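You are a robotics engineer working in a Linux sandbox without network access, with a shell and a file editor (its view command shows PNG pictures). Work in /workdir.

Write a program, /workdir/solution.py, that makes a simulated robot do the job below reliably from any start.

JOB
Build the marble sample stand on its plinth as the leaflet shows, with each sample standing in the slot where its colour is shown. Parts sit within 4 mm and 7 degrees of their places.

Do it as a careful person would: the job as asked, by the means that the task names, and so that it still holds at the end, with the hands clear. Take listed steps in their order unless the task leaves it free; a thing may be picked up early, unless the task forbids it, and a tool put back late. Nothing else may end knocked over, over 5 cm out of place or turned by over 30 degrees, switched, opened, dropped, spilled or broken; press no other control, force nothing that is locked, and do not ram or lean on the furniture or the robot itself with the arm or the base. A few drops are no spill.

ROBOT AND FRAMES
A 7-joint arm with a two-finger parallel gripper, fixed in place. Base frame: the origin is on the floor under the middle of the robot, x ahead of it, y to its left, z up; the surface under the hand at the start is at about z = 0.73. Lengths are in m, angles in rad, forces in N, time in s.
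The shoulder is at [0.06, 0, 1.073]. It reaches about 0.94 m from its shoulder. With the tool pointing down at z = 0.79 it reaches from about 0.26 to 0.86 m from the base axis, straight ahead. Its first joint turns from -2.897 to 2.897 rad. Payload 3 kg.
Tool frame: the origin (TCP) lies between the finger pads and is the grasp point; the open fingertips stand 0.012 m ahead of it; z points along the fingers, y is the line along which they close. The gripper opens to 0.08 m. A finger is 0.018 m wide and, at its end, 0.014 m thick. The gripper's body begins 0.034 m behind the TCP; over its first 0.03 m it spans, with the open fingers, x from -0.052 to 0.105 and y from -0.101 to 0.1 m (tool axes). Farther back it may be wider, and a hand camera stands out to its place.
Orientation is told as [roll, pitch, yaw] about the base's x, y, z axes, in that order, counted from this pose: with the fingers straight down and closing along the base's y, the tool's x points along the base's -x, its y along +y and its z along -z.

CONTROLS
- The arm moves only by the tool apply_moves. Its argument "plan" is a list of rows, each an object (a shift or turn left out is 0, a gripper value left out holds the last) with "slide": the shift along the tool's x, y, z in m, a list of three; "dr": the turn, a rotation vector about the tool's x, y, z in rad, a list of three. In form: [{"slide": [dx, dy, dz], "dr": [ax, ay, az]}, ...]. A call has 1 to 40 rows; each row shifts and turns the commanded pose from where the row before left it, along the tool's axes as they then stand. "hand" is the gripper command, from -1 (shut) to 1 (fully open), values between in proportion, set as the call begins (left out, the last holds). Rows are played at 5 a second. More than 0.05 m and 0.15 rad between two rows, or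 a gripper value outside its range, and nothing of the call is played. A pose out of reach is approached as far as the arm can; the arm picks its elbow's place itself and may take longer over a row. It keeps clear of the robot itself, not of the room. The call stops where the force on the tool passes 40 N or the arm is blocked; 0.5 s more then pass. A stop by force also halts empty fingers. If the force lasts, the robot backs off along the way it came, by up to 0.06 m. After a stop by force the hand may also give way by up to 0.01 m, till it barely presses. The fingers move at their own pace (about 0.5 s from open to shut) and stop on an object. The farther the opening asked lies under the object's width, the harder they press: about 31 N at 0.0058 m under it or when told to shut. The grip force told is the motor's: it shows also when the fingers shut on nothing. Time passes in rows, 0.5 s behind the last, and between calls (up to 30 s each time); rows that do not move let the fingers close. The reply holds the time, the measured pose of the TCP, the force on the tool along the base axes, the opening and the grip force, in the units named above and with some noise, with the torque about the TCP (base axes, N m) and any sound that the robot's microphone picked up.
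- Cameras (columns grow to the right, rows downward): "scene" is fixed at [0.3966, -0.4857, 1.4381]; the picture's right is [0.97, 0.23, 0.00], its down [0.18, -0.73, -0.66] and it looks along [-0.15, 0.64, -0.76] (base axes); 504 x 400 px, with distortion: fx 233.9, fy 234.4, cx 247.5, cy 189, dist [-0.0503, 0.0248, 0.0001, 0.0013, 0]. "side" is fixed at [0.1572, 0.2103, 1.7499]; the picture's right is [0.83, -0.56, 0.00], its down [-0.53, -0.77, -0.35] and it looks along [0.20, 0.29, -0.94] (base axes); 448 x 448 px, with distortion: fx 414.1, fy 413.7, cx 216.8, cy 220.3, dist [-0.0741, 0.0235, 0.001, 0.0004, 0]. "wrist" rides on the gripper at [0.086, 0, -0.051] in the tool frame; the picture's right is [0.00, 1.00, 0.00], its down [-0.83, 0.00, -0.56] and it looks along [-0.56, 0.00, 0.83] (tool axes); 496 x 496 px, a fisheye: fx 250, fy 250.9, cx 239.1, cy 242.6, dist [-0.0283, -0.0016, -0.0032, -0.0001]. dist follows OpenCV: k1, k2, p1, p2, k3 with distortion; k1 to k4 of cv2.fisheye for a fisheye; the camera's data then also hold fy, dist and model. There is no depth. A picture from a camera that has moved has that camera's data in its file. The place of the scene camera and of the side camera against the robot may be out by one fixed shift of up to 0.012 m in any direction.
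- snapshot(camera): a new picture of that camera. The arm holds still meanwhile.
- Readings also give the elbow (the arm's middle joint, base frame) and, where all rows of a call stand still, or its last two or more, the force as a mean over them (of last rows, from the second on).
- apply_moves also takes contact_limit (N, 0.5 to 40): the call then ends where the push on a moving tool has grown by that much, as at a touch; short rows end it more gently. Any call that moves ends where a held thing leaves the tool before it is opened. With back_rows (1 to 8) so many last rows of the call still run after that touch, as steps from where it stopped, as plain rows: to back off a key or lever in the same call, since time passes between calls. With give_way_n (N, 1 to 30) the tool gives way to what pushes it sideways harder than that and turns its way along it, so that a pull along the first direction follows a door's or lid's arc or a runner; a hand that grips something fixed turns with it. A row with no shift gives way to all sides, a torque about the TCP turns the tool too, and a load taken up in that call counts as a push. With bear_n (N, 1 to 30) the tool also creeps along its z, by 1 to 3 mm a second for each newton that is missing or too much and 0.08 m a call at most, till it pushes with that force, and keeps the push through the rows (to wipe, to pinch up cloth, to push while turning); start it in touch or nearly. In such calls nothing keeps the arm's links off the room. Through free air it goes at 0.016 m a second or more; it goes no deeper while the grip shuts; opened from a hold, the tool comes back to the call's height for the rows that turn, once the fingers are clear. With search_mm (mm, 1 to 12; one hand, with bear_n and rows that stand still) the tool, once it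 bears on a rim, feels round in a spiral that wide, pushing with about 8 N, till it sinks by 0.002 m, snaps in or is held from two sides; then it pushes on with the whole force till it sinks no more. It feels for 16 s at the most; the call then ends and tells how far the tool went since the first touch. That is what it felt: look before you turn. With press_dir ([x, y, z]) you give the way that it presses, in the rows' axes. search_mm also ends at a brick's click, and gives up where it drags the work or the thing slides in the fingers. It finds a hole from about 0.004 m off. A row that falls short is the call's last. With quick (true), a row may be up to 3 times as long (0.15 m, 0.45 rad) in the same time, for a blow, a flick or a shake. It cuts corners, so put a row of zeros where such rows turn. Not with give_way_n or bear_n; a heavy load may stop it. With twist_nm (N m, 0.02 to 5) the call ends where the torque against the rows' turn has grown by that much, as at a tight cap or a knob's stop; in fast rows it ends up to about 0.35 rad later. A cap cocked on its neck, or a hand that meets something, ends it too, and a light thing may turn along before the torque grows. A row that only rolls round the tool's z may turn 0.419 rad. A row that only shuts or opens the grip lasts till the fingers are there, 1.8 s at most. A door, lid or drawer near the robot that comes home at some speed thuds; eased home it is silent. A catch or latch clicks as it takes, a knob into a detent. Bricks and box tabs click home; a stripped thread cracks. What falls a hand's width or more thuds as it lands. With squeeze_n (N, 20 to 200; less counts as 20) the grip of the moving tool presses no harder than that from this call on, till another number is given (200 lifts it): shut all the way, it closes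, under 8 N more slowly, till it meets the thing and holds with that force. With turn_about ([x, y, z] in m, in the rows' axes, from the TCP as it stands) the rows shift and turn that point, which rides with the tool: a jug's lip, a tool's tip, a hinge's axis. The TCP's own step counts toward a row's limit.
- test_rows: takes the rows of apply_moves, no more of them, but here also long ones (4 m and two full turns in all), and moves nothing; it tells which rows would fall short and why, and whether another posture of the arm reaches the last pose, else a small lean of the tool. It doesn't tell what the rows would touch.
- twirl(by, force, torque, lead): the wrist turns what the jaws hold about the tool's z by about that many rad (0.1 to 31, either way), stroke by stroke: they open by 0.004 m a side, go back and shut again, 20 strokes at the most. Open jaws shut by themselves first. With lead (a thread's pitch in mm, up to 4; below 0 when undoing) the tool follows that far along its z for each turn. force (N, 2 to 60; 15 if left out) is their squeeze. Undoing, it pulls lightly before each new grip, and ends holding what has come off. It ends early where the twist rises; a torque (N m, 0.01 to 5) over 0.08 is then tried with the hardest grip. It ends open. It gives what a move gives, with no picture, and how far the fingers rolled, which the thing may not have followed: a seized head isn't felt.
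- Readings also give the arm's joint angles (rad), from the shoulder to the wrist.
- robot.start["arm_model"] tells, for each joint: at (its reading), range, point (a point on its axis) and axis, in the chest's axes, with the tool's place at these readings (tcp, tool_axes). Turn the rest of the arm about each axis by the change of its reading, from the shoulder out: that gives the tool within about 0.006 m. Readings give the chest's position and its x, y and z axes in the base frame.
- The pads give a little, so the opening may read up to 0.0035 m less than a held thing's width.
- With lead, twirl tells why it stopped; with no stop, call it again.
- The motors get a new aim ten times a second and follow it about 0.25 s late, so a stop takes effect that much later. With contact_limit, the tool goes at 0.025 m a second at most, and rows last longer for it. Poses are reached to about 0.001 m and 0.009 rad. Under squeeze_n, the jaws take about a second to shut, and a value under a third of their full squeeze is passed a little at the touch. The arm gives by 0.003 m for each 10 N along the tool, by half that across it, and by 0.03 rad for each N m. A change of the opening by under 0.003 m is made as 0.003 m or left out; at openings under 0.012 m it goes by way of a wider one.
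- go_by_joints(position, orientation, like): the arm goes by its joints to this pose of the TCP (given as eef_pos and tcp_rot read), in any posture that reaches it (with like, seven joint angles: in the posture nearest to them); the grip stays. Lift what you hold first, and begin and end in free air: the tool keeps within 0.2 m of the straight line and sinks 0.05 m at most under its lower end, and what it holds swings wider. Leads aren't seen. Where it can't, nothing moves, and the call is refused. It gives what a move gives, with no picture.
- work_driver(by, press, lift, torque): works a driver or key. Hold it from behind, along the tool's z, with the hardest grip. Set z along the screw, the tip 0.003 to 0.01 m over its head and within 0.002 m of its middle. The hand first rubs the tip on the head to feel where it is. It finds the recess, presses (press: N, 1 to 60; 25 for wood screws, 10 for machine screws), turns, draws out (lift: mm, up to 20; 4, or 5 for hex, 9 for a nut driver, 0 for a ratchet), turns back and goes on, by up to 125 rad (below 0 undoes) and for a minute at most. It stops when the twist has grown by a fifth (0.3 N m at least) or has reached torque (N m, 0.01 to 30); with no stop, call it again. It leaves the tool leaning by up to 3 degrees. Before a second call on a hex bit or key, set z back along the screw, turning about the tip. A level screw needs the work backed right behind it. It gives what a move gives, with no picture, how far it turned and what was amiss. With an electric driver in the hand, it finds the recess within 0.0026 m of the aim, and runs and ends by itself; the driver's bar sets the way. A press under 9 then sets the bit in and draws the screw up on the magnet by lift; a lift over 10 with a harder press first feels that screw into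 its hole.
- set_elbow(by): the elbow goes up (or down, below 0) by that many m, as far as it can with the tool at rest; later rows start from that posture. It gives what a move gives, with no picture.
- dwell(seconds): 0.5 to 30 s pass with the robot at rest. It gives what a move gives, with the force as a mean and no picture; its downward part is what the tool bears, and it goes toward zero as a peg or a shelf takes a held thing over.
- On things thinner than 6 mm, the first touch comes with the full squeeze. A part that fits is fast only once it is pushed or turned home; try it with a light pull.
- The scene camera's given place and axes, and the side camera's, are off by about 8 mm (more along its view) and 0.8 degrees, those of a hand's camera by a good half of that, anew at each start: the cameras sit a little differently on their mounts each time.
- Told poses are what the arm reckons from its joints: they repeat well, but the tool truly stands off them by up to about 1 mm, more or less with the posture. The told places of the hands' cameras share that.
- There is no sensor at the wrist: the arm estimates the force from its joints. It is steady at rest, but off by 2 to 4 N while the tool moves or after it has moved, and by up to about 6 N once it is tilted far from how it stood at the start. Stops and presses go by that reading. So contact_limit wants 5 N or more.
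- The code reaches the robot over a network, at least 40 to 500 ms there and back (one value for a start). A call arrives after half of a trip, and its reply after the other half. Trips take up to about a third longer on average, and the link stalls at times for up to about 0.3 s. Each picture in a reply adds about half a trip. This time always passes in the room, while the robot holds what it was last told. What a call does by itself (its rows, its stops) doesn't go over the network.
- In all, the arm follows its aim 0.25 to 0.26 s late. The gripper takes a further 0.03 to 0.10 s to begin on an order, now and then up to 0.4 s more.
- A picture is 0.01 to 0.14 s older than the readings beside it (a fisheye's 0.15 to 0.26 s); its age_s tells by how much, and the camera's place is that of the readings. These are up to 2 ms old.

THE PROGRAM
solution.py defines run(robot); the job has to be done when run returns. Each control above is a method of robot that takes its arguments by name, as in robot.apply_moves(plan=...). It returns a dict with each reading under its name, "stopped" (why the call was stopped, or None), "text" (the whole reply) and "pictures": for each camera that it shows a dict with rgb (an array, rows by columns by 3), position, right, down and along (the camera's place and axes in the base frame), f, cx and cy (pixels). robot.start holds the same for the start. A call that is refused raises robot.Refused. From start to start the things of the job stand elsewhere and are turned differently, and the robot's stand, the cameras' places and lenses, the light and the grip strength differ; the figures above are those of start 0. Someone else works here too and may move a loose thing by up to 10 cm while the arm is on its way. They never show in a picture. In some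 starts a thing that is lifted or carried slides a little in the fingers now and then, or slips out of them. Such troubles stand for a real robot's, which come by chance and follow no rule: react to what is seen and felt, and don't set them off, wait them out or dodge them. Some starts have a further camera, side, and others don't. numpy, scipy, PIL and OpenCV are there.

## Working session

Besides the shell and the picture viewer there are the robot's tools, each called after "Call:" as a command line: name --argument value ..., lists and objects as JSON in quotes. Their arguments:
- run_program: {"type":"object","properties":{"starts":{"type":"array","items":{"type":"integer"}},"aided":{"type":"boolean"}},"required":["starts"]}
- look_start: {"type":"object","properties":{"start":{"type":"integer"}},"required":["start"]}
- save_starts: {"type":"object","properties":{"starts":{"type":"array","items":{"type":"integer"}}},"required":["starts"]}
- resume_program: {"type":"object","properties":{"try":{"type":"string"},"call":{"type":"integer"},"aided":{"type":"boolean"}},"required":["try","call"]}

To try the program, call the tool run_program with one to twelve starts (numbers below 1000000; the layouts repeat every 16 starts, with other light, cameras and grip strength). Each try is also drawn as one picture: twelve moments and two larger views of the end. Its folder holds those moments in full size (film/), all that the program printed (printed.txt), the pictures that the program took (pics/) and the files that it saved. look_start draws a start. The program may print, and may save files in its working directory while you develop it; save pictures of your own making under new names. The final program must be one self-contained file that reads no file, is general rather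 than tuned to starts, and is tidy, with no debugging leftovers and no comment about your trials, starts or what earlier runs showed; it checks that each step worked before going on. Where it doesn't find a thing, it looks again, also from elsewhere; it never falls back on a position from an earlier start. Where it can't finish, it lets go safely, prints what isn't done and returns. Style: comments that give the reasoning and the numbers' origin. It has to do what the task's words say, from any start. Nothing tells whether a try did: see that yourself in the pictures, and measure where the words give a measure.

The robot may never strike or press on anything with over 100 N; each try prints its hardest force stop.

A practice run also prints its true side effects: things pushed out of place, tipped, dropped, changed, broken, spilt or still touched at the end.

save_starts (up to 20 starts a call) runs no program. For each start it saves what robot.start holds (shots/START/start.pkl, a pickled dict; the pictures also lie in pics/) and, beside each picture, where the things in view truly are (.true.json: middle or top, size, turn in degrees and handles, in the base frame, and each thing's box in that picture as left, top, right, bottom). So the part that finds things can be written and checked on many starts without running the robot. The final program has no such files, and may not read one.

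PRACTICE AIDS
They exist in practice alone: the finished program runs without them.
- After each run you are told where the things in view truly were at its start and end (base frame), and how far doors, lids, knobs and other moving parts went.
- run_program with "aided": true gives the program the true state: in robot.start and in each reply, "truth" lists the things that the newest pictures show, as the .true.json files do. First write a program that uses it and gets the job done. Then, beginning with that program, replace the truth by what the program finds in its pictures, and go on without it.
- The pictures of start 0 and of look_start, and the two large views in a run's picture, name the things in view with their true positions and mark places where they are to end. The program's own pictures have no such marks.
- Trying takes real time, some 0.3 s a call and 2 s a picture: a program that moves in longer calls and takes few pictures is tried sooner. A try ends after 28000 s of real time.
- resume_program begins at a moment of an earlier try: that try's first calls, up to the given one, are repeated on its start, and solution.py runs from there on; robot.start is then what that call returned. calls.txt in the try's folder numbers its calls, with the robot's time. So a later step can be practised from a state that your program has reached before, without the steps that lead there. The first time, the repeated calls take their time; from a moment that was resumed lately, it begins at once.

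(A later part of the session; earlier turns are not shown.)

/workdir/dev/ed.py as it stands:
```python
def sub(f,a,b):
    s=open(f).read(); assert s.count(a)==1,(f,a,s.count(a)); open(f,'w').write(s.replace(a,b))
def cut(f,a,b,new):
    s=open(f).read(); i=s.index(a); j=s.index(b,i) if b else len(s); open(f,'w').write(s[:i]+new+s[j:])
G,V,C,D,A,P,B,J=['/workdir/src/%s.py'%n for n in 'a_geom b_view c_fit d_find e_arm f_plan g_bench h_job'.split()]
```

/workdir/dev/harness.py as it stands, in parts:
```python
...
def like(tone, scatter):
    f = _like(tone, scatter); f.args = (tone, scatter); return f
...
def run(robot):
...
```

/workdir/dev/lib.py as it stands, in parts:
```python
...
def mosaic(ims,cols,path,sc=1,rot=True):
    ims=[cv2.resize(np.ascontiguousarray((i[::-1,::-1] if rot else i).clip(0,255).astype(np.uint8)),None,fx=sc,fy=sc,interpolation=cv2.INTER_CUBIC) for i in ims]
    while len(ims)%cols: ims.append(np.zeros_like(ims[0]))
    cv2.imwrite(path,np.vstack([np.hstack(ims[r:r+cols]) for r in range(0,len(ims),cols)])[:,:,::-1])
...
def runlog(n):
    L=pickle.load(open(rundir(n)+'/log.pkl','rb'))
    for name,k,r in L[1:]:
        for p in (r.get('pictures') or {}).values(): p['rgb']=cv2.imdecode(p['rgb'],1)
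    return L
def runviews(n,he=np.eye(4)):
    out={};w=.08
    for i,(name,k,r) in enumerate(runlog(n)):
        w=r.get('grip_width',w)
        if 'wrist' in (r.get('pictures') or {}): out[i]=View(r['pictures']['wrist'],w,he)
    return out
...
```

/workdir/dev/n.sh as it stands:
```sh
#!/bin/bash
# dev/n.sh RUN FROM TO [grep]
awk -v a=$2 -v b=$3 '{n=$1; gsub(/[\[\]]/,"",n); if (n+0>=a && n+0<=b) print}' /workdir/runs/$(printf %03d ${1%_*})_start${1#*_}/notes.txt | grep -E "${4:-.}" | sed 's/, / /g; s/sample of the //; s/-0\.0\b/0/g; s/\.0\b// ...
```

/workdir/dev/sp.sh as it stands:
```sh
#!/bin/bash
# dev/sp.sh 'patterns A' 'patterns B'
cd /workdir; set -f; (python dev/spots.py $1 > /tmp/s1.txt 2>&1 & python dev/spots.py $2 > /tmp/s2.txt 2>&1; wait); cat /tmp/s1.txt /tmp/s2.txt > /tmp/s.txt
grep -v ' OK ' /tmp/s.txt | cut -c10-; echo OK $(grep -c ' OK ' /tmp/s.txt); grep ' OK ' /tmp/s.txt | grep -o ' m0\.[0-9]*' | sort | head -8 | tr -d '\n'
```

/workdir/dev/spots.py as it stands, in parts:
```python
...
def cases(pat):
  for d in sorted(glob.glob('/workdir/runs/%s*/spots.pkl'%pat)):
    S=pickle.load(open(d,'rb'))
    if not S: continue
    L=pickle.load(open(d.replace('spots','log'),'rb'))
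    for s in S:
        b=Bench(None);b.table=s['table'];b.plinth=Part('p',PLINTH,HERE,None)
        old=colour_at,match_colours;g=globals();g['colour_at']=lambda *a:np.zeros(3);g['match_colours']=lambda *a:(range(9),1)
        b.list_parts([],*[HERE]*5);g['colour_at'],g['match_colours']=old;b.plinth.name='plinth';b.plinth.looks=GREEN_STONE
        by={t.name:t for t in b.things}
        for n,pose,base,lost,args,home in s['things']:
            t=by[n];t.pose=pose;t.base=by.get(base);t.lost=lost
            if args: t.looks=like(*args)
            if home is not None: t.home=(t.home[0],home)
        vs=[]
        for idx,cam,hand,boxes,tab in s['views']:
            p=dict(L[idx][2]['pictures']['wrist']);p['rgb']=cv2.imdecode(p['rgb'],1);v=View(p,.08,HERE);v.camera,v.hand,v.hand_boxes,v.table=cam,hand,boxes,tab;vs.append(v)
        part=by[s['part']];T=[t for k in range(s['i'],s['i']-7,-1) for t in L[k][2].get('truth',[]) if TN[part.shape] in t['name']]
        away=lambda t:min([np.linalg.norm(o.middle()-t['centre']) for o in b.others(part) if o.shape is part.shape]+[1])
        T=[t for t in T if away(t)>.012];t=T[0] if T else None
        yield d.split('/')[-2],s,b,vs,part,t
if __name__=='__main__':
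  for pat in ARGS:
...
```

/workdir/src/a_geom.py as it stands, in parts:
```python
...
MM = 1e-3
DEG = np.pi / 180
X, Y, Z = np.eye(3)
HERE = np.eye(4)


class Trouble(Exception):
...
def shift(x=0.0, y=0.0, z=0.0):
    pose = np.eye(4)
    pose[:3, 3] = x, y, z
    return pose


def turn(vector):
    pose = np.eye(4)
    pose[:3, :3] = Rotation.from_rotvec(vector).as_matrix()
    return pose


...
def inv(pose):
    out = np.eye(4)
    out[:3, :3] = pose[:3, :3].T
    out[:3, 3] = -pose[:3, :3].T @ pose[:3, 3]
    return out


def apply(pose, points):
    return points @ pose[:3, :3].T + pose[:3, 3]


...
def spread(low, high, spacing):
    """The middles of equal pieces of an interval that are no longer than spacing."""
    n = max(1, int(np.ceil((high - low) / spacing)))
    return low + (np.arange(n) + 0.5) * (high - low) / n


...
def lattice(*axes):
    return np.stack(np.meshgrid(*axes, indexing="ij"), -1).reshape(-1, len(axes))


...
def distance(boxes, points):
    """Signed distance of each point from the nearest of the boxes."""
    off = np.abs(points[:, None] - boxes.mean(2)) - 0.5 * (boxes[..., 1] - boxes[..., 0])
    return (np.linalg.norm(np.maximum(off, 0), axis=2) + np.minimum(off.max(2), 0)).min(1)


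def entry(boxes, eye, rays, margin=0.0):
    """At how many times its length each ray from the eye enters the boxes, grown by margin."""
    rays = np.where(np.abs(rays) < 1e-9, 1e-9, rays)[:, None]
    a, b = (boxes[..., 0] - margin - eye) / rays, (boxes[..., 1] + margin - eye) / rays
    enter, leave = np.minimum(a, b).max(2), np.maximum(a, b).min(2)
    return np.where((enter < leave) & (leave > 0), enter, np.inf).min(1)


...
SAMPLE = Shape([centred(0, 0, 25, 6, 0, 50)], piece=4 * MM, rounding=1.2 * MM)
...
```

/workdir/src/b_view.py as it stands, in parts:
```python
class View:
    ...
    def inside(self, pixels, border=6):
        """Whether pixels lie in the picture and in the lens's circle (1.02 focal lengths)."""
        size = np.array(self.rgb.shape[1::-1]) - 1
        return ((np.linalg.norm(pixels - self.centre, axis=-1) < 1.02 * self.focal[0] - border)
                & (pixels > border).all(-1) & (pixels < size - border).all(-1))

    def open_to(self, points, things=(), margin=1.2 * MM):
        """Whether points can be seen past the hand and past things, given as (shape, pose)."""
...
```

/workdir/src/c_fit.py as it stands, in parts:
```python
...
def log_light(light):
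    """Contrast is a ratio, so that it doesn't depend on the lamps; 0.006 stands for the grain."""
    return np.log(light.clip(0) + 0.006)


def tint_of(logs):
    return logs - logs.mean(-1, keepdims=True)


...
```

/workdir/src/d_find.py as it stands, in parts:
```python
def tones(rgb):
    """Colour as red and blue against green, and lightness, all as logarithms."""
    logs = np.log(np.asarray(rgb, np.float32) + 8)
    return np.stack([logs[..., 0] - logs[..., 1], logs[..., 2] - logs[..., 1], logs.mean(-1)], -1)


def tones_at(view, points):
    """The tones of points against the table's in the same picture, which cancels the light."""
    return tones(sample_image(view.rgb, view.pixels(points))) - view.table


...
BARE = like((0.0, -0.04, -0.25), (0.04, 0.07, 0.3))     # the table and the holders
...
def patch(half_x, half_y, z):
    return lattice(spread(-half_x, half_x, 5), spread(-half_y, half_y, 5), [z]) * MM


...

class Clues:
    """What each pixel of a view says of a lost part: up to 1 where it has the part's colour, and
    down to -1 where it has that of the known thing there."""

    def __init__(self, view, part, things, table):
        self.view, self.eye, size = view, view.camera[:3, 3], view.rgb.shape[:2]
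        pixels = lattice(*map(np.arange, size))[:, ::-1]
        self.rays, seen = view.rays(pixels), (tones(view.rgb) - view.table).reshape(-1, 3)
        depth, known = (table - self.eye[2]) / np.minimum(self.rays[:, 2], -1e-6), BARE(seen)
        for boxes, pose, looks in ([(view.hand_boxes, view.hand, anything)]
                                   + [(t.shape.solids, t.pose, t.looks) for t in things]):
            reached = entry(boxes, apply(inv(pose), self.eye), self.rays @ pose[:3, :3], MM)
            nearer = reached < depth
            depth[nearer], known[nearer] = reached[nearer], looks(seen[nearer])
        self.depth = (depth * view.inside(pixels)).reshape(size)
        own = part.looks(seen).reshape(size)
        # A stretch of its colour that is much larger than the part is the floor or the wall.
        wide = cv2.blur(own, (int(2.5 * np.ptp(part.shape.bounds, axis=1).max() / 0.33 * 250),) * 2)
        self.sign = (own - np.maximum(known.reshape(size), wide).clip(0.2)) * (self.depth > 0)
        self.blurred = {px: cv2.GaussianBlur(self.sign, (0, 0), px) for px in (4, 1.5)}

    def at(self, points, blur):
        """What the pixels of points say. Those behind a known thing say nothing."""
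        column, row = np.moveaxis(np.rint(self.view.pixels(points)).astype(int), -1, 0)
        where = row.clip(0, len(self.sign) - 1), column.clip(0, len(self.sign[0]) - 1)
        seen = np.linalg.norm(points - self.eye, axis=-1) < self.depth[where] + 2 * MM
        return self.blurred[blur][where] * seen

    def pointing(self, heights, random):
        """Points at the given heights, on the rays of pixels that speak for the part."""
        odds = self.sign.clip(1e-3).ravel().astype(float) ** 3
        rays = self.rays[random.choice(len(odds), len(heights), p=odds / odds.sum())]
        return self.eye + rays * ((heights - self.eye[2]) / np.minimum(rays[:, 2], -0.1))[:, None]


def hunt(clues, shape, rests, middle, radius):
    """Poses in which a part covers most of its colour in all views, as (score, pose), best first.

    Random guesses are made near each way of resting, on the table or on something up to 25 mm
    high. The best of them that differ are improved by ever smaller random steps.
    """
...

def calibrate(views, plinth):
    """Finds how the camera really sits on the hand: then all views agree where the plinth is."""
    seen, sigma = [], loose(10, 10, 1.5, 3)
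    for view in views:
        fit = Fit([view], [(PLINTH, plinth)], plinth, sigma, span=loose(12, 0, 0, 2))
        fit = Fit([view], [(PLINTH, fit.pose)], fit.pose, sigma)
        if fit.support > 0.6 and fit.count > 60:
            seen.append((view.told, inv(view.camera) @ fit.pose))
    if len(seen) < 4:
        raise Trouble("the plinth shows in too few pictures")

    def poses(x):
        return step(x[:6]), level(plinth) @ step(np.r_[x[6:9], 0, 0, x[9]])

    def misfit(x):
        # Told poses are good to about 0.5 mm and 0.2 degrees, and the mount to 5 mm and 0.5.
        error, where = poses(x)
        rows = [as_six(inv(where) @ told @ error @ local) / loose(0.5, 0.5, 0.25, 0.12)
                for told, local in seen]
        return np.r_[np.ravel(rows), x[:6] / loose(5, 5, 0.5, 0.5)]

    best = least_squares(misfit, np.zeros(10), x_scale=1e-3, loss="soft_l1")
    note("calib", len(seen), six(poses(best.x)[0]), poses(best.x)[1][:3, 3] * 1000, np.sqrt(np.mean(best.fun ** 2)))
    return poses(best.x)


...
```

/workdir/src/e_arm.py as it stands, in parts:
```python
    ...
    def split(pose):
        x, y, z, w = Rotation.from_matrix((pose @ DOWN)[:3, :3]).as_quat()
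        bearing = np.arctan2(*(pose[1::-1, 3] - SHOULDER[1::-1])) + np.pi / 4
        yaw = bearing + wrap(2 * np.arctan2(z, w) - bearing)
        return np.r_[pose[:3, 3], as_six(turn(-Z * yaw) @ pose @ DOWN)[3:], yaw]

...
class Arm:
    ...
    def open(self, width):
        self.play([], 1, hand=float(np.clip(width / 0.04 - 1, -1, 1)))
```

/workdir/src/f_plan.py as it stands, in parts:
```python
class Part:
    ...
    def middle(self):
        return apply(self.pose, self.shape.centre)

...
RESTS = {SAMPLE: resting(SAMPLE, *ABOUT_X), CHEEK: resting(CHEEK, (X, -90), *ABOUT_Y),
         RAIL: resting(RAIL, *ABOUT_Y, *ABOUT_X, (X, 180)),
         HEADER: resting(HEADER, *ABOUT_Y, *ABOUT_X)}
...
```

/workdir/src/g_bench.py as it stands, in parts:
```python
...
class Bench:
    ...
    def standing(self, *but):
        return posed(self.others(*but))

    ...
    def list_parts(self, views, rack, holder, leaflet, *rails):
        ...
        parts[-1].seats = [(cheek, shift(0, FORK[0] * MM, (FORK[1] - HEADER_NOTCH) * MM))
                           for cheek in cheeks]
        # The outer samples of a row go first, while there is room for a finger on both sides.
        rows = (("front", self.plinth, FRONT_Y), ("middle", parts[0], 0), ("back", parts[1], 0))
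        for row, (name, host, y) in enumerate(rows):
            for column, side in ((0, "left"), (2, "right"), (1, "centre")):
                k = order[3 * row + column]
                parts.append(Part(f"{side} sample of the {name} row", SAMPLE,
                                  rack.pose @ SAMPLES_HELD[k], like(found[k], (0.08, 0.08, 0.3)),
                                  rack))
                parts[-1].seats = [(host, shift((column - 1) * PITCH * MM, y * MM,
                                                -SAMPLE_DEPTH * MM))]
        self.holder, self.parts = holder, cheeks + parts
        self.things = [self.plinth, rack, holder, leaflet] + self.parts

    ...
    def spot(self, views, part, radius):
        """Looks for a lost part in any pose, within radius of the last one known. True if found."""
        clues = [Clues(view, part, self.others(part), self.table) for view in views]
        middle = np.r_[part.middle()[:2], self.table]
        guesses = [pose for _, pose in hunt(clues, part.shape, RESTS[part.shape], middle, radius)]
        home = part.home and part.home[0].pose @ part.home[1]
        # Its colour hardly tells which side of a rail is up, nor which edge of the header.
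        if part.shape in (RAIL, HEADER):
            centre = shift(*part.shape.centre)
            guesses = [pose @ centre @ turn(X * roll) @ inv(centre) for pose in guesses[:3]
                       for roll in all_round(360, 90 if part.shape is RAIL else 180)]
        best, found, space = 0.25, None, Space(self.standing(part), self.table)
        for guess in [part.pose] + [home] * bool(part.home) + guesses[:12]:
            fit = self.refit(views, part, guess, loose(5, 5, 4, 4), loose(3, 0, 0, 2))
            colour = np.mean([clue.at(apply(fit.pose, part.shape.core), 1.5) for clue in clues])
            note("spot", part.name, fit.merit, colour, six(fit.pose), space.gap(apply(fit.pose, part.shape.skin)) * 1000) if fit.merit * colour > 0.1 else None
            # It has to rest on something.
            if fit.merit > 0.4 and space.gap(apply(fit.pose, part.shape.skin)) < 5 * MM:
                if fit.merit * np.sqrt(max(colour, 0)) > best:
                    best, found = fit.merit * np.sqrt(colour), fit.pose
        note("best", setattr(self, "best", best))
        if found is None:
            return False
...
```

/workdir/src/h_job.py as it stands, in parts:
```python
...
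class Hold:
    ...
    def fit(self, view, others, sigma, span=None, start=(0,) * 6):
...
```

View /workdir/pics/t.png

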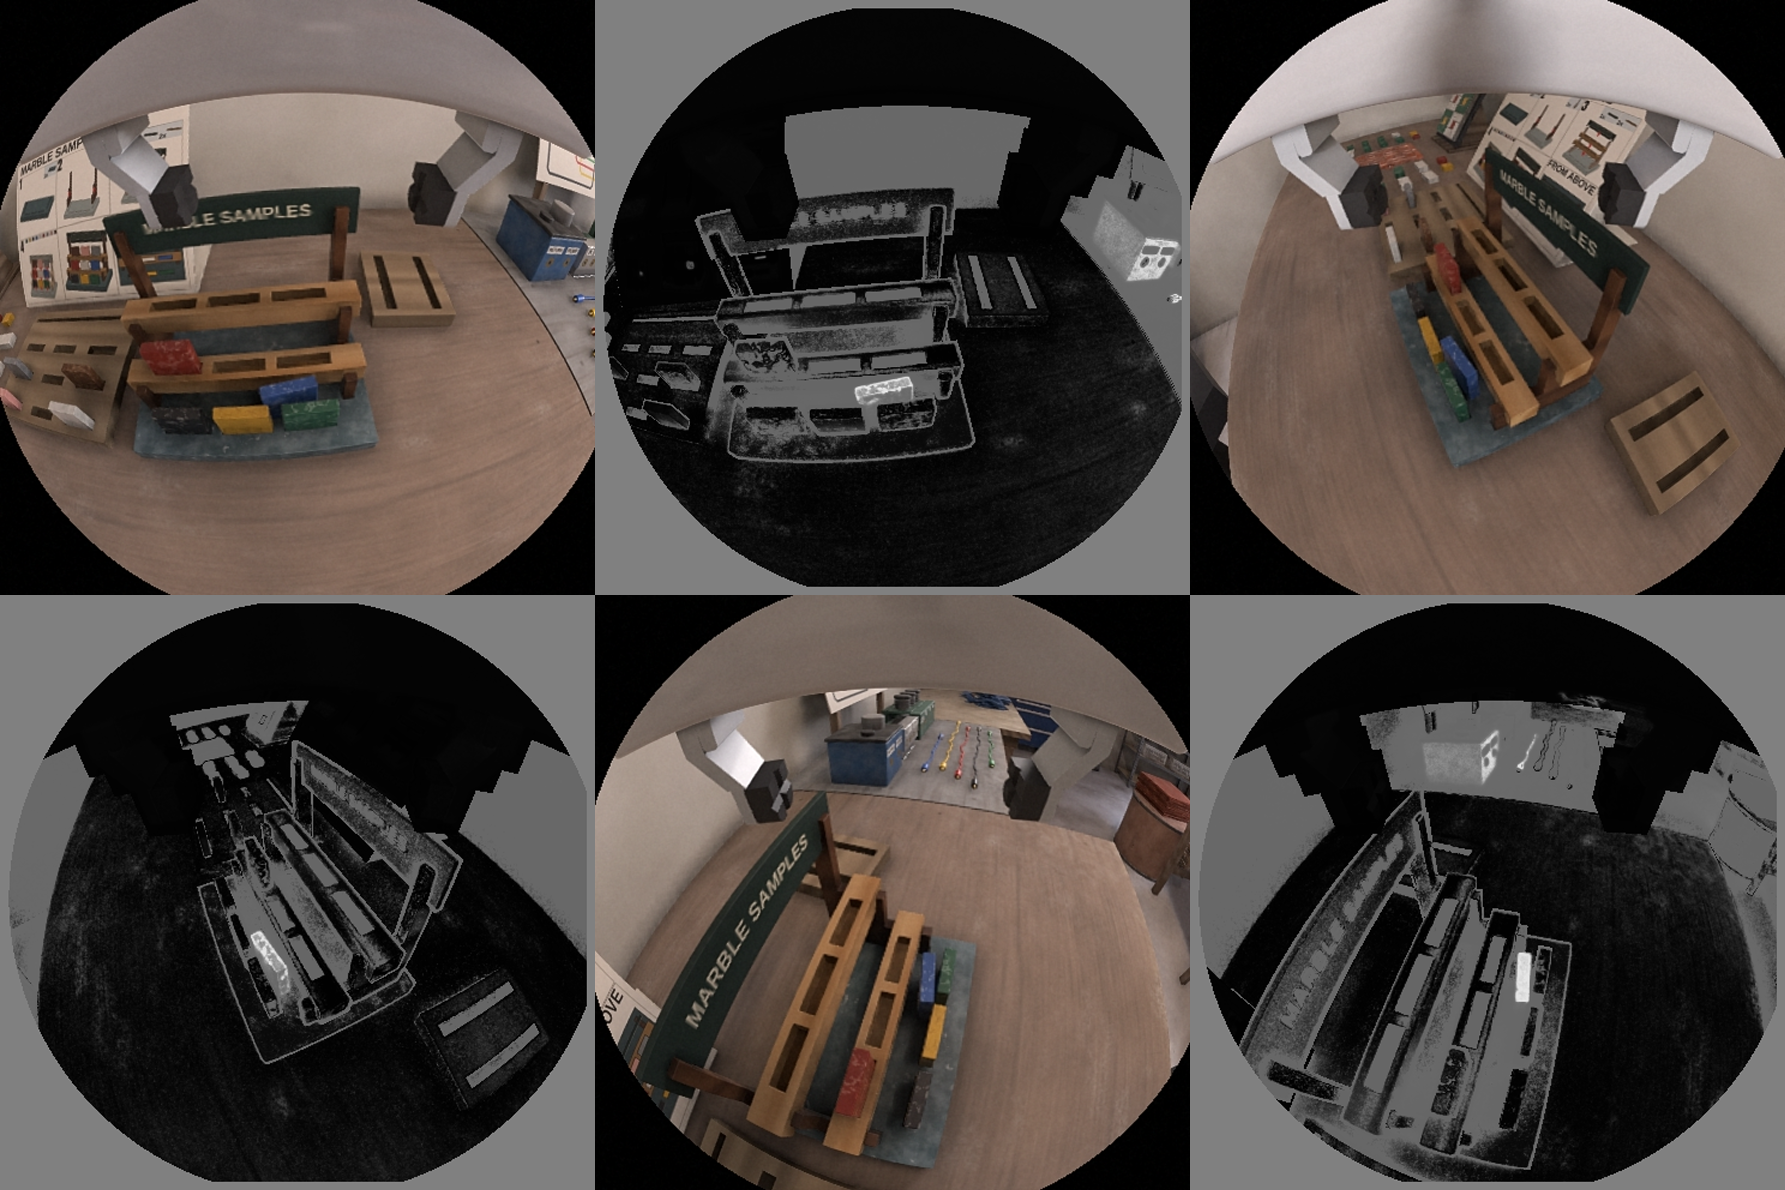

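```bash
cd /workdir && W=170 dev/n.sh 21_112 380 600 'TROUBLE|found|grip|colour|closed|set down' | cut -c1-150 | awk 'NR<12||NR>46'; W=170 dev/n.sh 21_112 391 393 'refit'|tail -2; python - <<'E'
exec(open('dev/lib.py').read())
V=runviews('21_112'); L=runlog('21_112')
o=None
for i in range(383,590):
    t=[(t['centre'],t['yaw'],t['tilt']) for t in L[i][2].get('truth',[]) if 'pink' in t['name']]
    if t and t!=o and L[i][0]=='snapshot': print(i,t); o=t
mosaic([V[i].rgb for i in sorted(V) if 384<i<394 or 500<i<521][:12],4,'pics/t.png',0.9)
print([i for i in sorted(V) if 384<i<394 or 500<i<521][:12])
E
```

```text
[383] TROUBLE centre back row the arm was stopped on its way (stopped in row 12: the held thing left the tool; the commanded pose is now the measured 
[390] found centre back row 0.29 None [308.41 604.62 765.85 -13.48 -1.7 -59.27] [310.56 609.8 790.21]
[390] grip centre back row 8.3 [0 0 55 0 0 90] 0 8.3 [0.63 1.08 0.65] False
[393] colour 0.75
[393] TROUBLE centre back row it is not where it was  59.7
[400] found centre back row 0.34 None [304.38 609.84 763.07 -5.54 14.59 -50.75] [310.87 609.3 787.21]
[400] grip centre back row 8.3 [0 0 55 0 0 90] 0 8.3 [0.59 0.85 0.41] False
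[403] colour 0.71
[403] TROUBLE centre back row it is not where it was  59.7
[410] found centre back row 0.33 None [304.36 609.04 763.61 -6.99 12.15 -52.2] [310.2 609.41 787.92]
[410] grip centre back row 8.3 [0 0 55 0 0 90] 0 8.3 [0.6 0.88 0.45] False
[504] grip centre back row 11.8 [0 0.49 57.99 27.41 -27.41 86.94] 0 8.3 [0.5 -0.08 0.81] False
[507] colour 0.17
[507] TROUBLE centre back row it is not where it was  59.7
[514] found centre back row 0.37 None [308.04 609.39 757.7 -1.1 5.09 -54.83] [310.14 608.82 782.6]
[514] grip centre back row 8.3 [0 0 55 0 0 90] 0 8.3 [0.58 0.71 0.53] False
[517] colour 0.74
[519] at grip [-0.16 0.08 0.24 0.09 0 0.07]
[520] closed 0 [2.1 0.9 4.5]
[520] TROUBLE centre back row the fingers did not close on it  0
[529] found centre back row 0.52 None [261.97 643 740.83 70.57 -7.33 1.18] [259.8 619.46 748.99]
[529] grip centre back row 4.57 [13 10 25 -90 0 0] 0 0 [0.64 1.1 1.37] [362.8 398.95 736.44 84.92 35.2 35.2]
[532] colour 0.78
[534] at grip [-0.07 0.2 -0.15 0.19 0.04 -0.03]
[535] closed 49.4 [2 2.2 1.7]
[539] set down 1.05 True
[548] found centre back row 0.53 None [364.05 398.68 735.92 85.24 34.11 34.92] [381.46 380.73 735.95]
[548] grip centre back row 4.76 [0 10.11 41.01 -31.24 -31.24 -86.01] 0 0 [0.46 0.49 1.13] [380.49 381.28 730.44 0 0 -134.97]
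[551] colour 0.99
[553] at grip [-0.19 0.33 0.17 0.07 0.28 -0.36]
[554] closed 49.6 [0.2 0.9 0.7]
[558] set down 1.22 True
[567] found centre back row 0.51 None [381.75 382.74 730.15 0.22 1.03 -135.61] [381.82 382.38 755.15]
[567] grip centre back row 9.3 [0 3 56.38 7.85 -7.85 89.75] 0 8.3 [0.42 0.37 1.75] False
[570] colour 0.33
[572] at grip [-0.29 -0.56 0.22 0.33 0.21 0.01]
[573] closed 49.2 [2.6 0.3 0.7]
[393] refit centre back row [2.24 0.14 -1.65 0.24 0.02 -0.45] 0.5 0.33 53
386 [([0.31, 0.609, 0.777], -56.0, 0)]
525 [([0.259, 0.618, 0.748], -97.0, 98)]
544 [([0.381, 0.38, 0.736], -46.0, 90)]
563 [([0.381, 0.382, 0.755], -136.0, 90)]
576 [([0.381, 0.382, 0.805], -158.0, 89)]
578 [([0.446, 0.587, 0.88], -124.0, 90)]
580 [([0.446, 0.586, 0.865], -143.0, 90)]
582 [([0.445, 0.587, 0.865], -125.0, 90)]
584 [([0.445, 0.587, 0.858], -126.0, 90)]
587 [([0.446, 0.588, 0.849], -137.0, 90)]
[386, 388, 390, 393, 502, 504, 507, 510, 512, 514, 517]
```

View /workdir/pics/t.png

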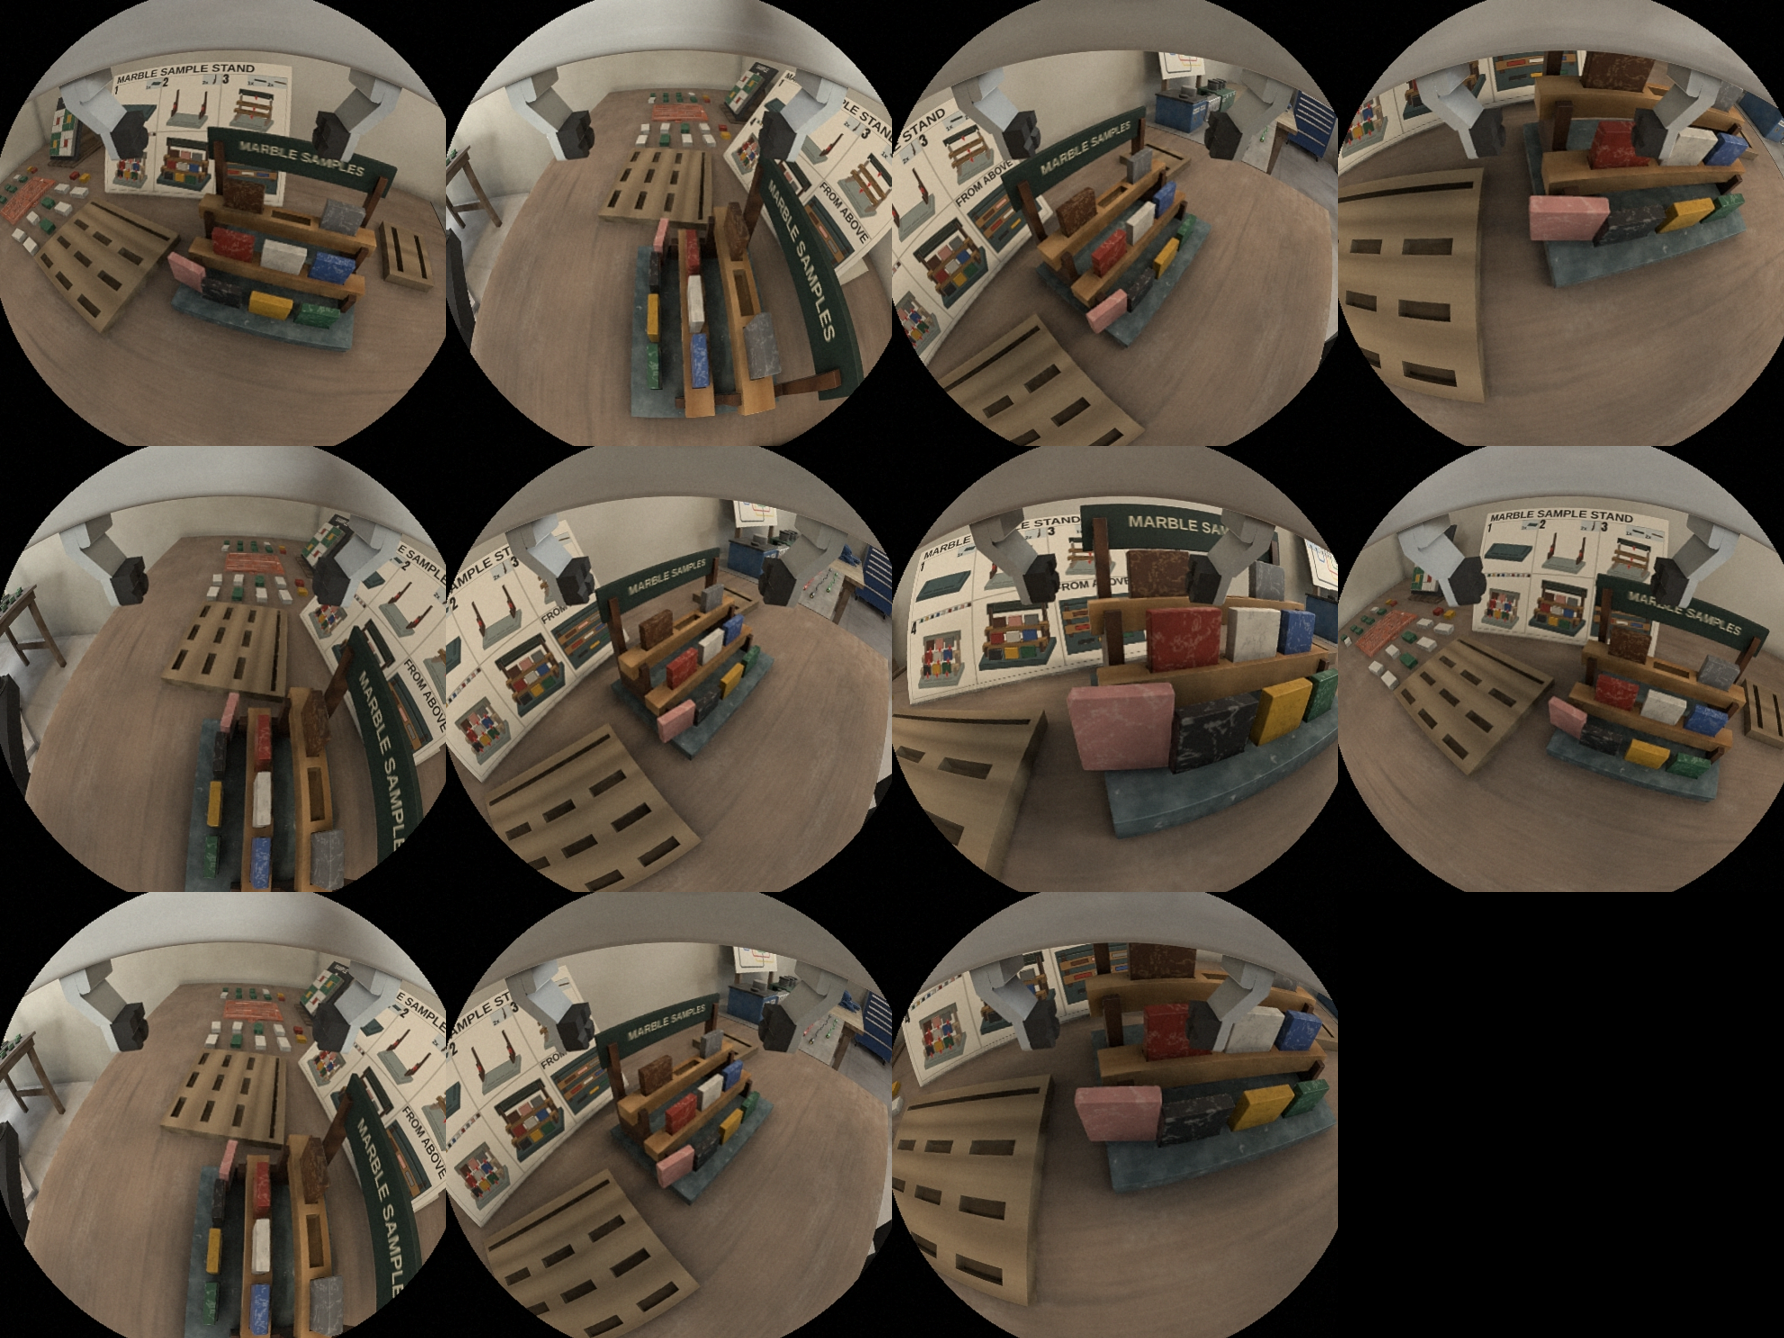

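```bash
cd /workdir && cat > /tmp/d2.py <<'E'
import sys; sys.argv=['x']
exec(open('/workdir/dev/spots.py').read().split("if __name__")[0])
import collections
for pat in ('021_start131','021_start112','017_start57','021_start143'):
  R=collections.defaultdict(lambda:collections.defaultdict(list));ref={}
  for n,(name,s,b,vs,part,t) in enumerate(cases(pat)):
    if n>8: break
    A={x[0]:x[4] for x in s['things']}
    for th in b.parts:
        if th is part or th.lost or not th.base: continue
        ref[th.name]=A[th.name][0] if A[th.name] else np.zeros(3)
        for v in vs:
            if th.shape is SAMPLE: faces={'top':patch(21,3,50),'front':lattice(spread(-20,20,4),[-6.5],spread(18,45,4))*MM,'side':lattice([-25.5,25.5],spread(-3,3,2),spread(18,45,4))*MM,'back':lattice(spread(-20,20,4),[6.5],spread(18,45,4))*MM}
            else: continue
            for k,p in faces.items():
                p=apply(th.pose,p+[0,0,.0005]);p=p[v.open_to(p,b.standing(part),0)]
                if len(p)>8: R[th.name][k].append(tones_at(v,p))
  print(pat)
  for n,f in R.items():
    print(' %-12s'%(n.split()[0]+' '+n.split()[-2]),np.round(ref[n],2),' '.join('%s %s±%s'%(k[0],np.median(np.vstack(a),0).round(2),np.vstack(a).std(0).round(2)) for k,a in f.items() if k!='back'))
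E
python /tmp/d2.py | sed 's/0\././g; s/  */ /g'
```

```text
021_start131
 left front [-.09 .06 -.78] t [-.1 .08 -.82]±[.02 .02 .14] f [-.19 .13 -1. ]±[.03 .03 .31] s [-.19 .11 -1.21]±[.11 .2 .31]
 right front [-.45 -.1 -.51] t [-.45 -.07 -.43]±[.06 .03 .16] f [-.52 -.05 -.63]±[.08 .03 .16] s [-.44 -.03 -.77]±[.2 .17 .33]
 left middle [ .54 -.04 -.31] t [ .48 -.03 -.44]±[.09 .03 .16] f [ .55 -.1 -.69]±[.1 .04 .17] s [ .51 -.1 -.61]±[.16 .08 .17]
 right middle [-.31 .43 -.07] t [-.24 .36 -.19]±[.05 .06 .08] f [-.3 .45 -.49]±[.1 .07 .12] s [-.36 .51 -.51]±[.08 .08 .11]
 centre middle [-.09 .04 .51] t [-.11 .07 .36]±[.01 .01 .08] f [-.1 .07 .11]±[.02 .02 .11] s [-.14 .09 .31]±[.03 .03 .15]
 left back [ .17 -.16 -.35] t [ .13 -.13 -.45]±[.03 .03 .13] f [ .17 -.18 -1. ]±[.05 .05 .26] s [ .18 -.19 -.78]±[.05 .05 .19]
 right back [-.12 .1 -.05] t [-.11 .09 -.02]±[.02 .02 .08] f [-.09 .07 -.46]±[.02 .03 .15] s [-.14 .11 -.14]±[.02 .02 .1 ]
 centre back [.19 .05 .25] t [.13 .05 .24]±[.04 .01 .07] f [ .19 .05 -.04]±[.03 .01 .1 ] s [.16 .08 .13]±[.02 .02 .11]
 centre front [ .14 -.7 .04] t [ .14 -.7 -.11]±[.01 .06 .09] f [ .1 -.57 -.31]±[.03 .16 .14] s [ .04 -.35 -.92]±[.07 .25 .19]
021_start112
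 left front [-.11 .07 -.75] t [-.09 .07 -.7 ]±[.02 .03 .14] f [-.16 .1 -.96]±[.09 .08 .28] s [-.08 .05 -1.19]±[.14 .06 .36]
 right front [-.47 -.09 -.41] t [-.39 -.07 -.3 ]±[.07 .03 .13] f [-.42 -.06 -.55]±[.15 .05 .2 ] s [-.3 -.07 -.91]±[.1 .06 .23]
 centre front [ .14 -.71 .08] t [ .14 -.67 -. ]±[.02 .07 .08] f [ .12 -.7 -.36]±[.03 .17 .22] s [ .08 -.49 -.47]±[.08 .26 .39]
 left middle [ .55 -.05 -.31] t [ .52 -.04 -.37]±[.1 .03 .14] f [ .5 -.11 -.61]±[.2 .05 .21] s [ .48 -.15 -.91]±[.12 .1 .29]
 right middle [-.32 .44 -.16] t [-.28 .4 -.07]±[.1 .15 .11] f [-.27 .43 -.31]±[.11 .09 .13] s [-.12 .18 -.68]±[.13 .16 .25]
 centre middle [-.11 .07 .42] t [-.09 .05 .46]±[.04 .07 .13] f [-.08 .04 .26]±[.02 .02 .14] s [-.07 .04 -.14]±[.09 .1 .4 ]
 left back [ .15 -.13 -.36] t [ .13 -.13 -.55]±[.05 .05 .18] f [ .19 -.21 -.78]±[.07 .06 .21] s [ .17 -.18 -.76]±[.07 .09 .33]
 right back [-.12 .1 .02] s [-.03 . -.61]±[.07 .1 .22] t [-.1 .08 -.02]±[.02 .02 .08] f [-.1 .09 -.17]±[.04 .04 .14]
 centre back [.18 .06 .23] t [.12 .05 .29]±[.03 .12 .2 ] f [.13 .05 .03]±[.07 .02 .17] s [ .17 .08 -.06]±[.04 .14 .09]
017_start57
021_start143
 centre front [ .13 -.67 .08] s [ .12 -.72 -.11]±[.01 .06 .07] f [ .12 -.53 -.23]±[.03 .13 .09]
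 centre middle [-.1 .06 .47] f [-.11 .07 .16]±[.03 .03 .09] s [-.11 .07 .12]±[.02 .02 .17] t [-.1 .06 .3 ]±[.01 .01 .07]
 left front [-.09 .07 -.69] t [-.1 .07 -.84]±[.02 .02 .1 ] f [-.15 .12 -1.26]±[.04 .04 .19] s [-.21 .13 -1.01]±[.04 .04 .21]
 right front [-.44 -.08 -.37] t [-.45 -.08 -.39]±[.05 .03 .16] f [-.56 -.08 -.78]±[.05 .03 .12] s [-.44 -.01 -.71]±[.12 .05 .23]
 left middle [ .55 -.04 -.3 ] t [ .31 -.07 -.25]±[.07 .02 .07] f [ .59 -.1 -.75]±[.08 .04 .15] s [ .48 -.12 -.6 ]±[.15 .04 .19]
 right middle [-.33 .43 -.11] t [-.24 .37 -.16]±[.05 .05 .06] f [-.35 .49 -.45]±[.09 .06 .13] s [-.29 .48 -.56]±[.09 .08 .11]
 left back [ .15 -.14 -.28] t [ .12 -.13 -.44]±[.03 .02 .11] f [ .19 -.2 -1.06]±[.03 .04 .15] s [ .14 -.19 -.73]±[.08 .07 .29]
 right back [-.11 .1 -.01] t [-.09 .06 -.03]±[.02 .02 .05] f [-.1 .08 -.39]±[.02 .02 .1 ] s [-.1 .09 -.28]±[.02 .03 .12]
 centre back [.18 .05 .2 ] t [.12 .06 .25]±[.03 .01 .07] f [.18 .05 .07]±[.03 .01 .09] s [ .19 .06 -.02]±[.02 .03 .05]
```

```bash
cd /workdir && (time dev/sp.sh '017 018 020' '019 021') 2>&1 | cut -c1-170 | tail -50; cp /tmp/s.txt /tmp/s_old.txt
```

```text
Still running in the background as job /tmp/bash_jobs.1000/bcc9e95843ca (pid 7166).
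```

```bash
cd /workdir && python - <<'E'
exec(open('dev/ed.py').read())
cut(D,"class Clues:","def calibrate",'''class Clues:
    """What each pixel of a view says of a lost part, by its colour and by the edge that it is on.

    The colour clue goes up to 1 where a pixel has the part's colour, and down to -1 where it has
    that of the known thing there. The edge clue is the squared gradient as a complex number, so
    that both sides of an edge agree and the veins of the marble cancel out.
    """

    BLURS = (4, 2, 1)       # px

    def __init__(self, view, part, things, table):
        self.view, self.eye, size = view, view.camera[:3, 3], view.rgb.shape[:2]
        pixels = lattice(*map(np.arange, size))[:, ::-1]
        self.rays, seen = view.rays(pixels), (tones(view.rgb) - view.table).reshape(-1, 3)
        depth, known = (table - self.eye[2]) / np.minimum(self.rays[:, 2], -1e-6), BARE(seen)
        for boxes, pose, looks in ([(view.hand_boxes, view.hand, anything)]
                                   + [(t.shape.solids, t.pose, t.looks) for t in things]):
            reached = entry(boxes, apply(inv(pose), self.eye), self.rays @ pose[:3, :3], MM)
            nearer = reached < depth
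            depth[nearer], known[nearer] = reached[nearer], looks(seen[nearer])
        self.depth = (depth * view.inside(pixels)).reshape(size)
        own = part.looks(seen).reshape(size)
        # A stretch of its colour that is much larger than the part is the floor or the wall.
        length = np.ptp(part.shape.bounds, axis=1).max() / 0.33 * view.focal[0]
        wide = cv2.blur(own, (int(2.5 * length),) * 2)
        self.sign = (own - np.maximum(known.reshape(size), wide).clip(0.2)) * (self.depth > 0)

        logs = cv2.GaussianBlur(log_light(view.light), (0, 0), 0.6)
        rows, columns = np.gradient(np.dstack([logs.mean(2), 2 * tint_of(logs)]), axis=(0, 1))
        square = ((columns + 1j * rows) ** 2).sum(2)
        # Strong and faint edges count alike, but only those beside the part's colour count.
        square *= (cv2.dilate(cv2.blur(self.sign, (3, 3)), np.ones((9, 9))).clip(0.05, 0.5)
                   / (cv2.GaussianBlur(np.abs(square), (0, 0), 2) + 0.06 ** 2))
        self.colours = {px: cv2.GaussianBlur(self.sign, (0, 0), px) for px in self.BLURS}
        self.edges = {px: px * cv2.GaussianBlur(np.dstack([square.real, square.imag]), (0, 0), px)
                      @ (1, 1j) for px in self.BLURS}

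    def read(self, image, points):
        """An image's values at the pixels of points. Those behind a known thing say nothing."""
        column, row = np.moveaxis(np.rint(self.view.pixels(points)).astype(int), -1, 0)
        where = row.clip(0, len(image) - 1), column.clip(0, len(image[0]) - 1)
        return image[where] * (np.linalg.norm(points - self.eye, axis=-1) < self.depth[where] + 2 * MM)

    def colour(self, points, blur=1):
        return self.read(self.colours[blur], points)

    def edge(self, middles, runs, blur):
        """How many pixels of edge there are along straight pieces."""
        along = (self.view.pixels(middles + runs / 2) - self.view.pixels(middles - runs / 2)) @ (1, 1j)
        return -(self.read(self.edges[blur], middles) * along.conj() ** 2).real / (abs(along) + 1e-6)

    def pointing(self, heights):
        """Points at the given heights, on the rays of pixels that speak for the part."""
        odds = self.sign.clip(1e-3).ravel().astype(float) ** 3
        rays = self.rays[RANDOM.choice(len(odds), len(heights), p=odds / odds.sum())]
        return self.eye + rays * ((heights - self.eye[2]) / np.minimum(rays[:, 2], -0.1))[:, None]


class Hunt:
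    """Tries out many poses of a lost part at once, as turns and places of its centre."""

    def __init__(self, clues, shape, middle, radius):
        self.clues, self.shape, self.middle, self.radius = clues, shape, middle, radius
        points = RANDOM.uniform(*shape.bounds.T, (1000, 3))
        points = points[distance(shape.solids, points) < 0] - shape.centre
        self.volume = np.ptp(shape.bounds, axis=1).prod() * len(points) / 1000
        self.points, self.scatter = points[:100], np.cov(points.T)
        self.pieces = RANDOM.permutation(len(shape.middle))[:120]

    def score(self, turns, places, blur):
        """The part's colour over its outlines plus its edges, 8 square pixels counting as one."""
        shape, back, total = self.shape, turns.transpose(0, 2, 1), 0
        points = self.points @ back + places[:, None]
        middles, faces = shape.middle[self.pieces] - shape.centre, shape.faces[self.pieces]
        runs = shape.run[self.pieces] @ back
        for clue in self.clues:
            eye = np.einsum("nk,nkj->nj", clue.eye - places, turns)
            side = np.sqrt((eye @ np.linalg.inv(12 * self.scatter) * eye).sum(1) / (eye ** 2).sum(1))
            colour = (clue.colour(points, blur) / ((points - clue.eye) ** 2).sum(2)).mean(1)
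            total += colour * side * self.volume * clue.view.focal[0] ** 2 / 8
            facing = (faces @ eye.T > (faces * middles[:, None]).sum(2, keepdims=True)).any(1).T
            edges = clue.edge(middles @ back + places[:, None], runs, blur)
            total += (edges * facing).mean(1) * len(shape.middle)
        return np.where(np.linalg.norm(places - self.middle, axis=1) < self.radius, total, -np.inf)

    def guess(self, rest, count):
        """Poses near a way of resting, on the table or on something up to 25 mm high."""
        turns = (Rotation.from_rotvec(Z * RANDOM.uniform(0, 2 * np.pi, (count, 1)))
                 * Rotation.from_rotvec(RANDOM.laplace(0, 7 * DEG, (count, 3)))).as_matrix()
        turns = turns @ rest[:3, :3]
        spots = (turns @ RANDOM.choice(self.points, count)[..., None])[..., 0]
        heights = (self.middle[2] + apply(rest, self.shape.centre)[2] + spots[:, 2]
                   + RANDOM.uniform(-20 * MM, 30 * MM, count).clip(0))
        shares = np.array_split(heights, len(self.clues))
        return turns, np.vstack(list(map(Clues.pointing, self.clues, shares))) - spots

    def improve(self, turns, places, size, blur, tries=12):
        """Jolts each pose about one of its points, by about size at its ends, and keeps the best."""
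        count = len(turns)
        turns, places = np.repeat(turns, tries, 0), np.repeat(places, tries, 0)
        jolts = RANDOM.laplace(0, size, (len(turns), 6))
        jolts[::tries] = 0
        arms = 2 * np.sqrt(self.scatter.trace() - self.scatter.diagonal())
        turned = turns @ Rotation.from_rotvec(jolts[:, 3:] / arms).as_matrix()
        pivots = RANDOM.choice(self.points, len(turns))[..., None]
        places = places + jolts[:, :3] / 2 + ((turns - turned) @ pivots)[..., 0]
        scores = self.score(turned, places, blur)
        best = scores.reshape(count, tries).argmax(1) + tries * np.arange(count)
        return turned[best], places[best], scores[best]

    @staticmethod
    def select(turns, places, scores, count):
        """The best poses that differ from one another."""
        scores, kept = scores.copy(), []
        while len(kept) < count and scores.max() > -np.inf:
            kept.append(scores.argmax())
            scores[(np.linalg.norm(places - places[kept[-1]], axis=1) < 5 * MM)
                   & (np.abs(turns - turns[kept[-1]]).max((1, 2)) < 0.2)] = -np.inf
        return turns[kept], places[kept]

    def poses(self, rests):
        """The likeliest poses, best first: ever fewer of them are improved by ever finer steps."""
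        guesses = [self.guess(rest, 6000 // len(rests)) for rest in rests]
        turns, places = map(np.concatenate, zip(*guesses))
        scores = self.score(turns, places, 4)
        for count, size, blur in ((80, 5, 4), (50, 3, 4), (40, 2.5, 2), (25, 1.5, 2), (15, 1, 1)):
            turns, places = self.select(turns, places, scores, count)
            if not len(turns):
                return []
            for _ in range(10):
                turns, places, scores = self.improve(turns, places, size * MM, blur)
        return [shift(*place) @ turn(Rotation.from_matrix(axes).as_rotvec()) @ shift(*-self.shape.centre)
                for axes, place in zip(*self.select(turns, places, scores, 8))]


''')
sub(G,"HERE = np.eye(4)\n","HERE = np.eye(4)\nRANDOM = np.random.default_rng(0)\n")
sub(B,"guesses = [pose for _, pose in hunt(clues, part.shape, RESTS[part.shape], middle, radius)]","guesses = Hunt(clues, part.shape, middle, radius).poses(RESTS[part.shape])")
sub(B,"clue.at(apply(fit.pose, part.shape.core), 1.5)","clue.colour(apply(fit.pose, part.shape.core))")
sub(B,"like(found[k], (0.08, 0.08, 0.3)),","like(found[k] - 0.25 * Z, (0.08, 0.08, 0.3)),")
s=open('dev/spots.py').read()
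s=s.replace("if args: t.looks=like(*args)","if args: t.looks=like(args[0]-(.25*Z if t.shape is SAMPLE and d<'/workdir/runs/022' else 0),args[1])")
open('dev/spots.py','w').write(s)
E
cat /tmp/bash_jobs.1000/bcc9e95843ca/stdout; wc -l /tmp/s1.txt /tmp/s2.txt; ps aux | grep spots.py | head
```

```text
  14 /tmp/s1.txt
  78 /tmp/s2.txt
  92 total
agent     7201  0.0  0.0   4324  2636 ?        S    18:28   0:00 grep spots.py
```

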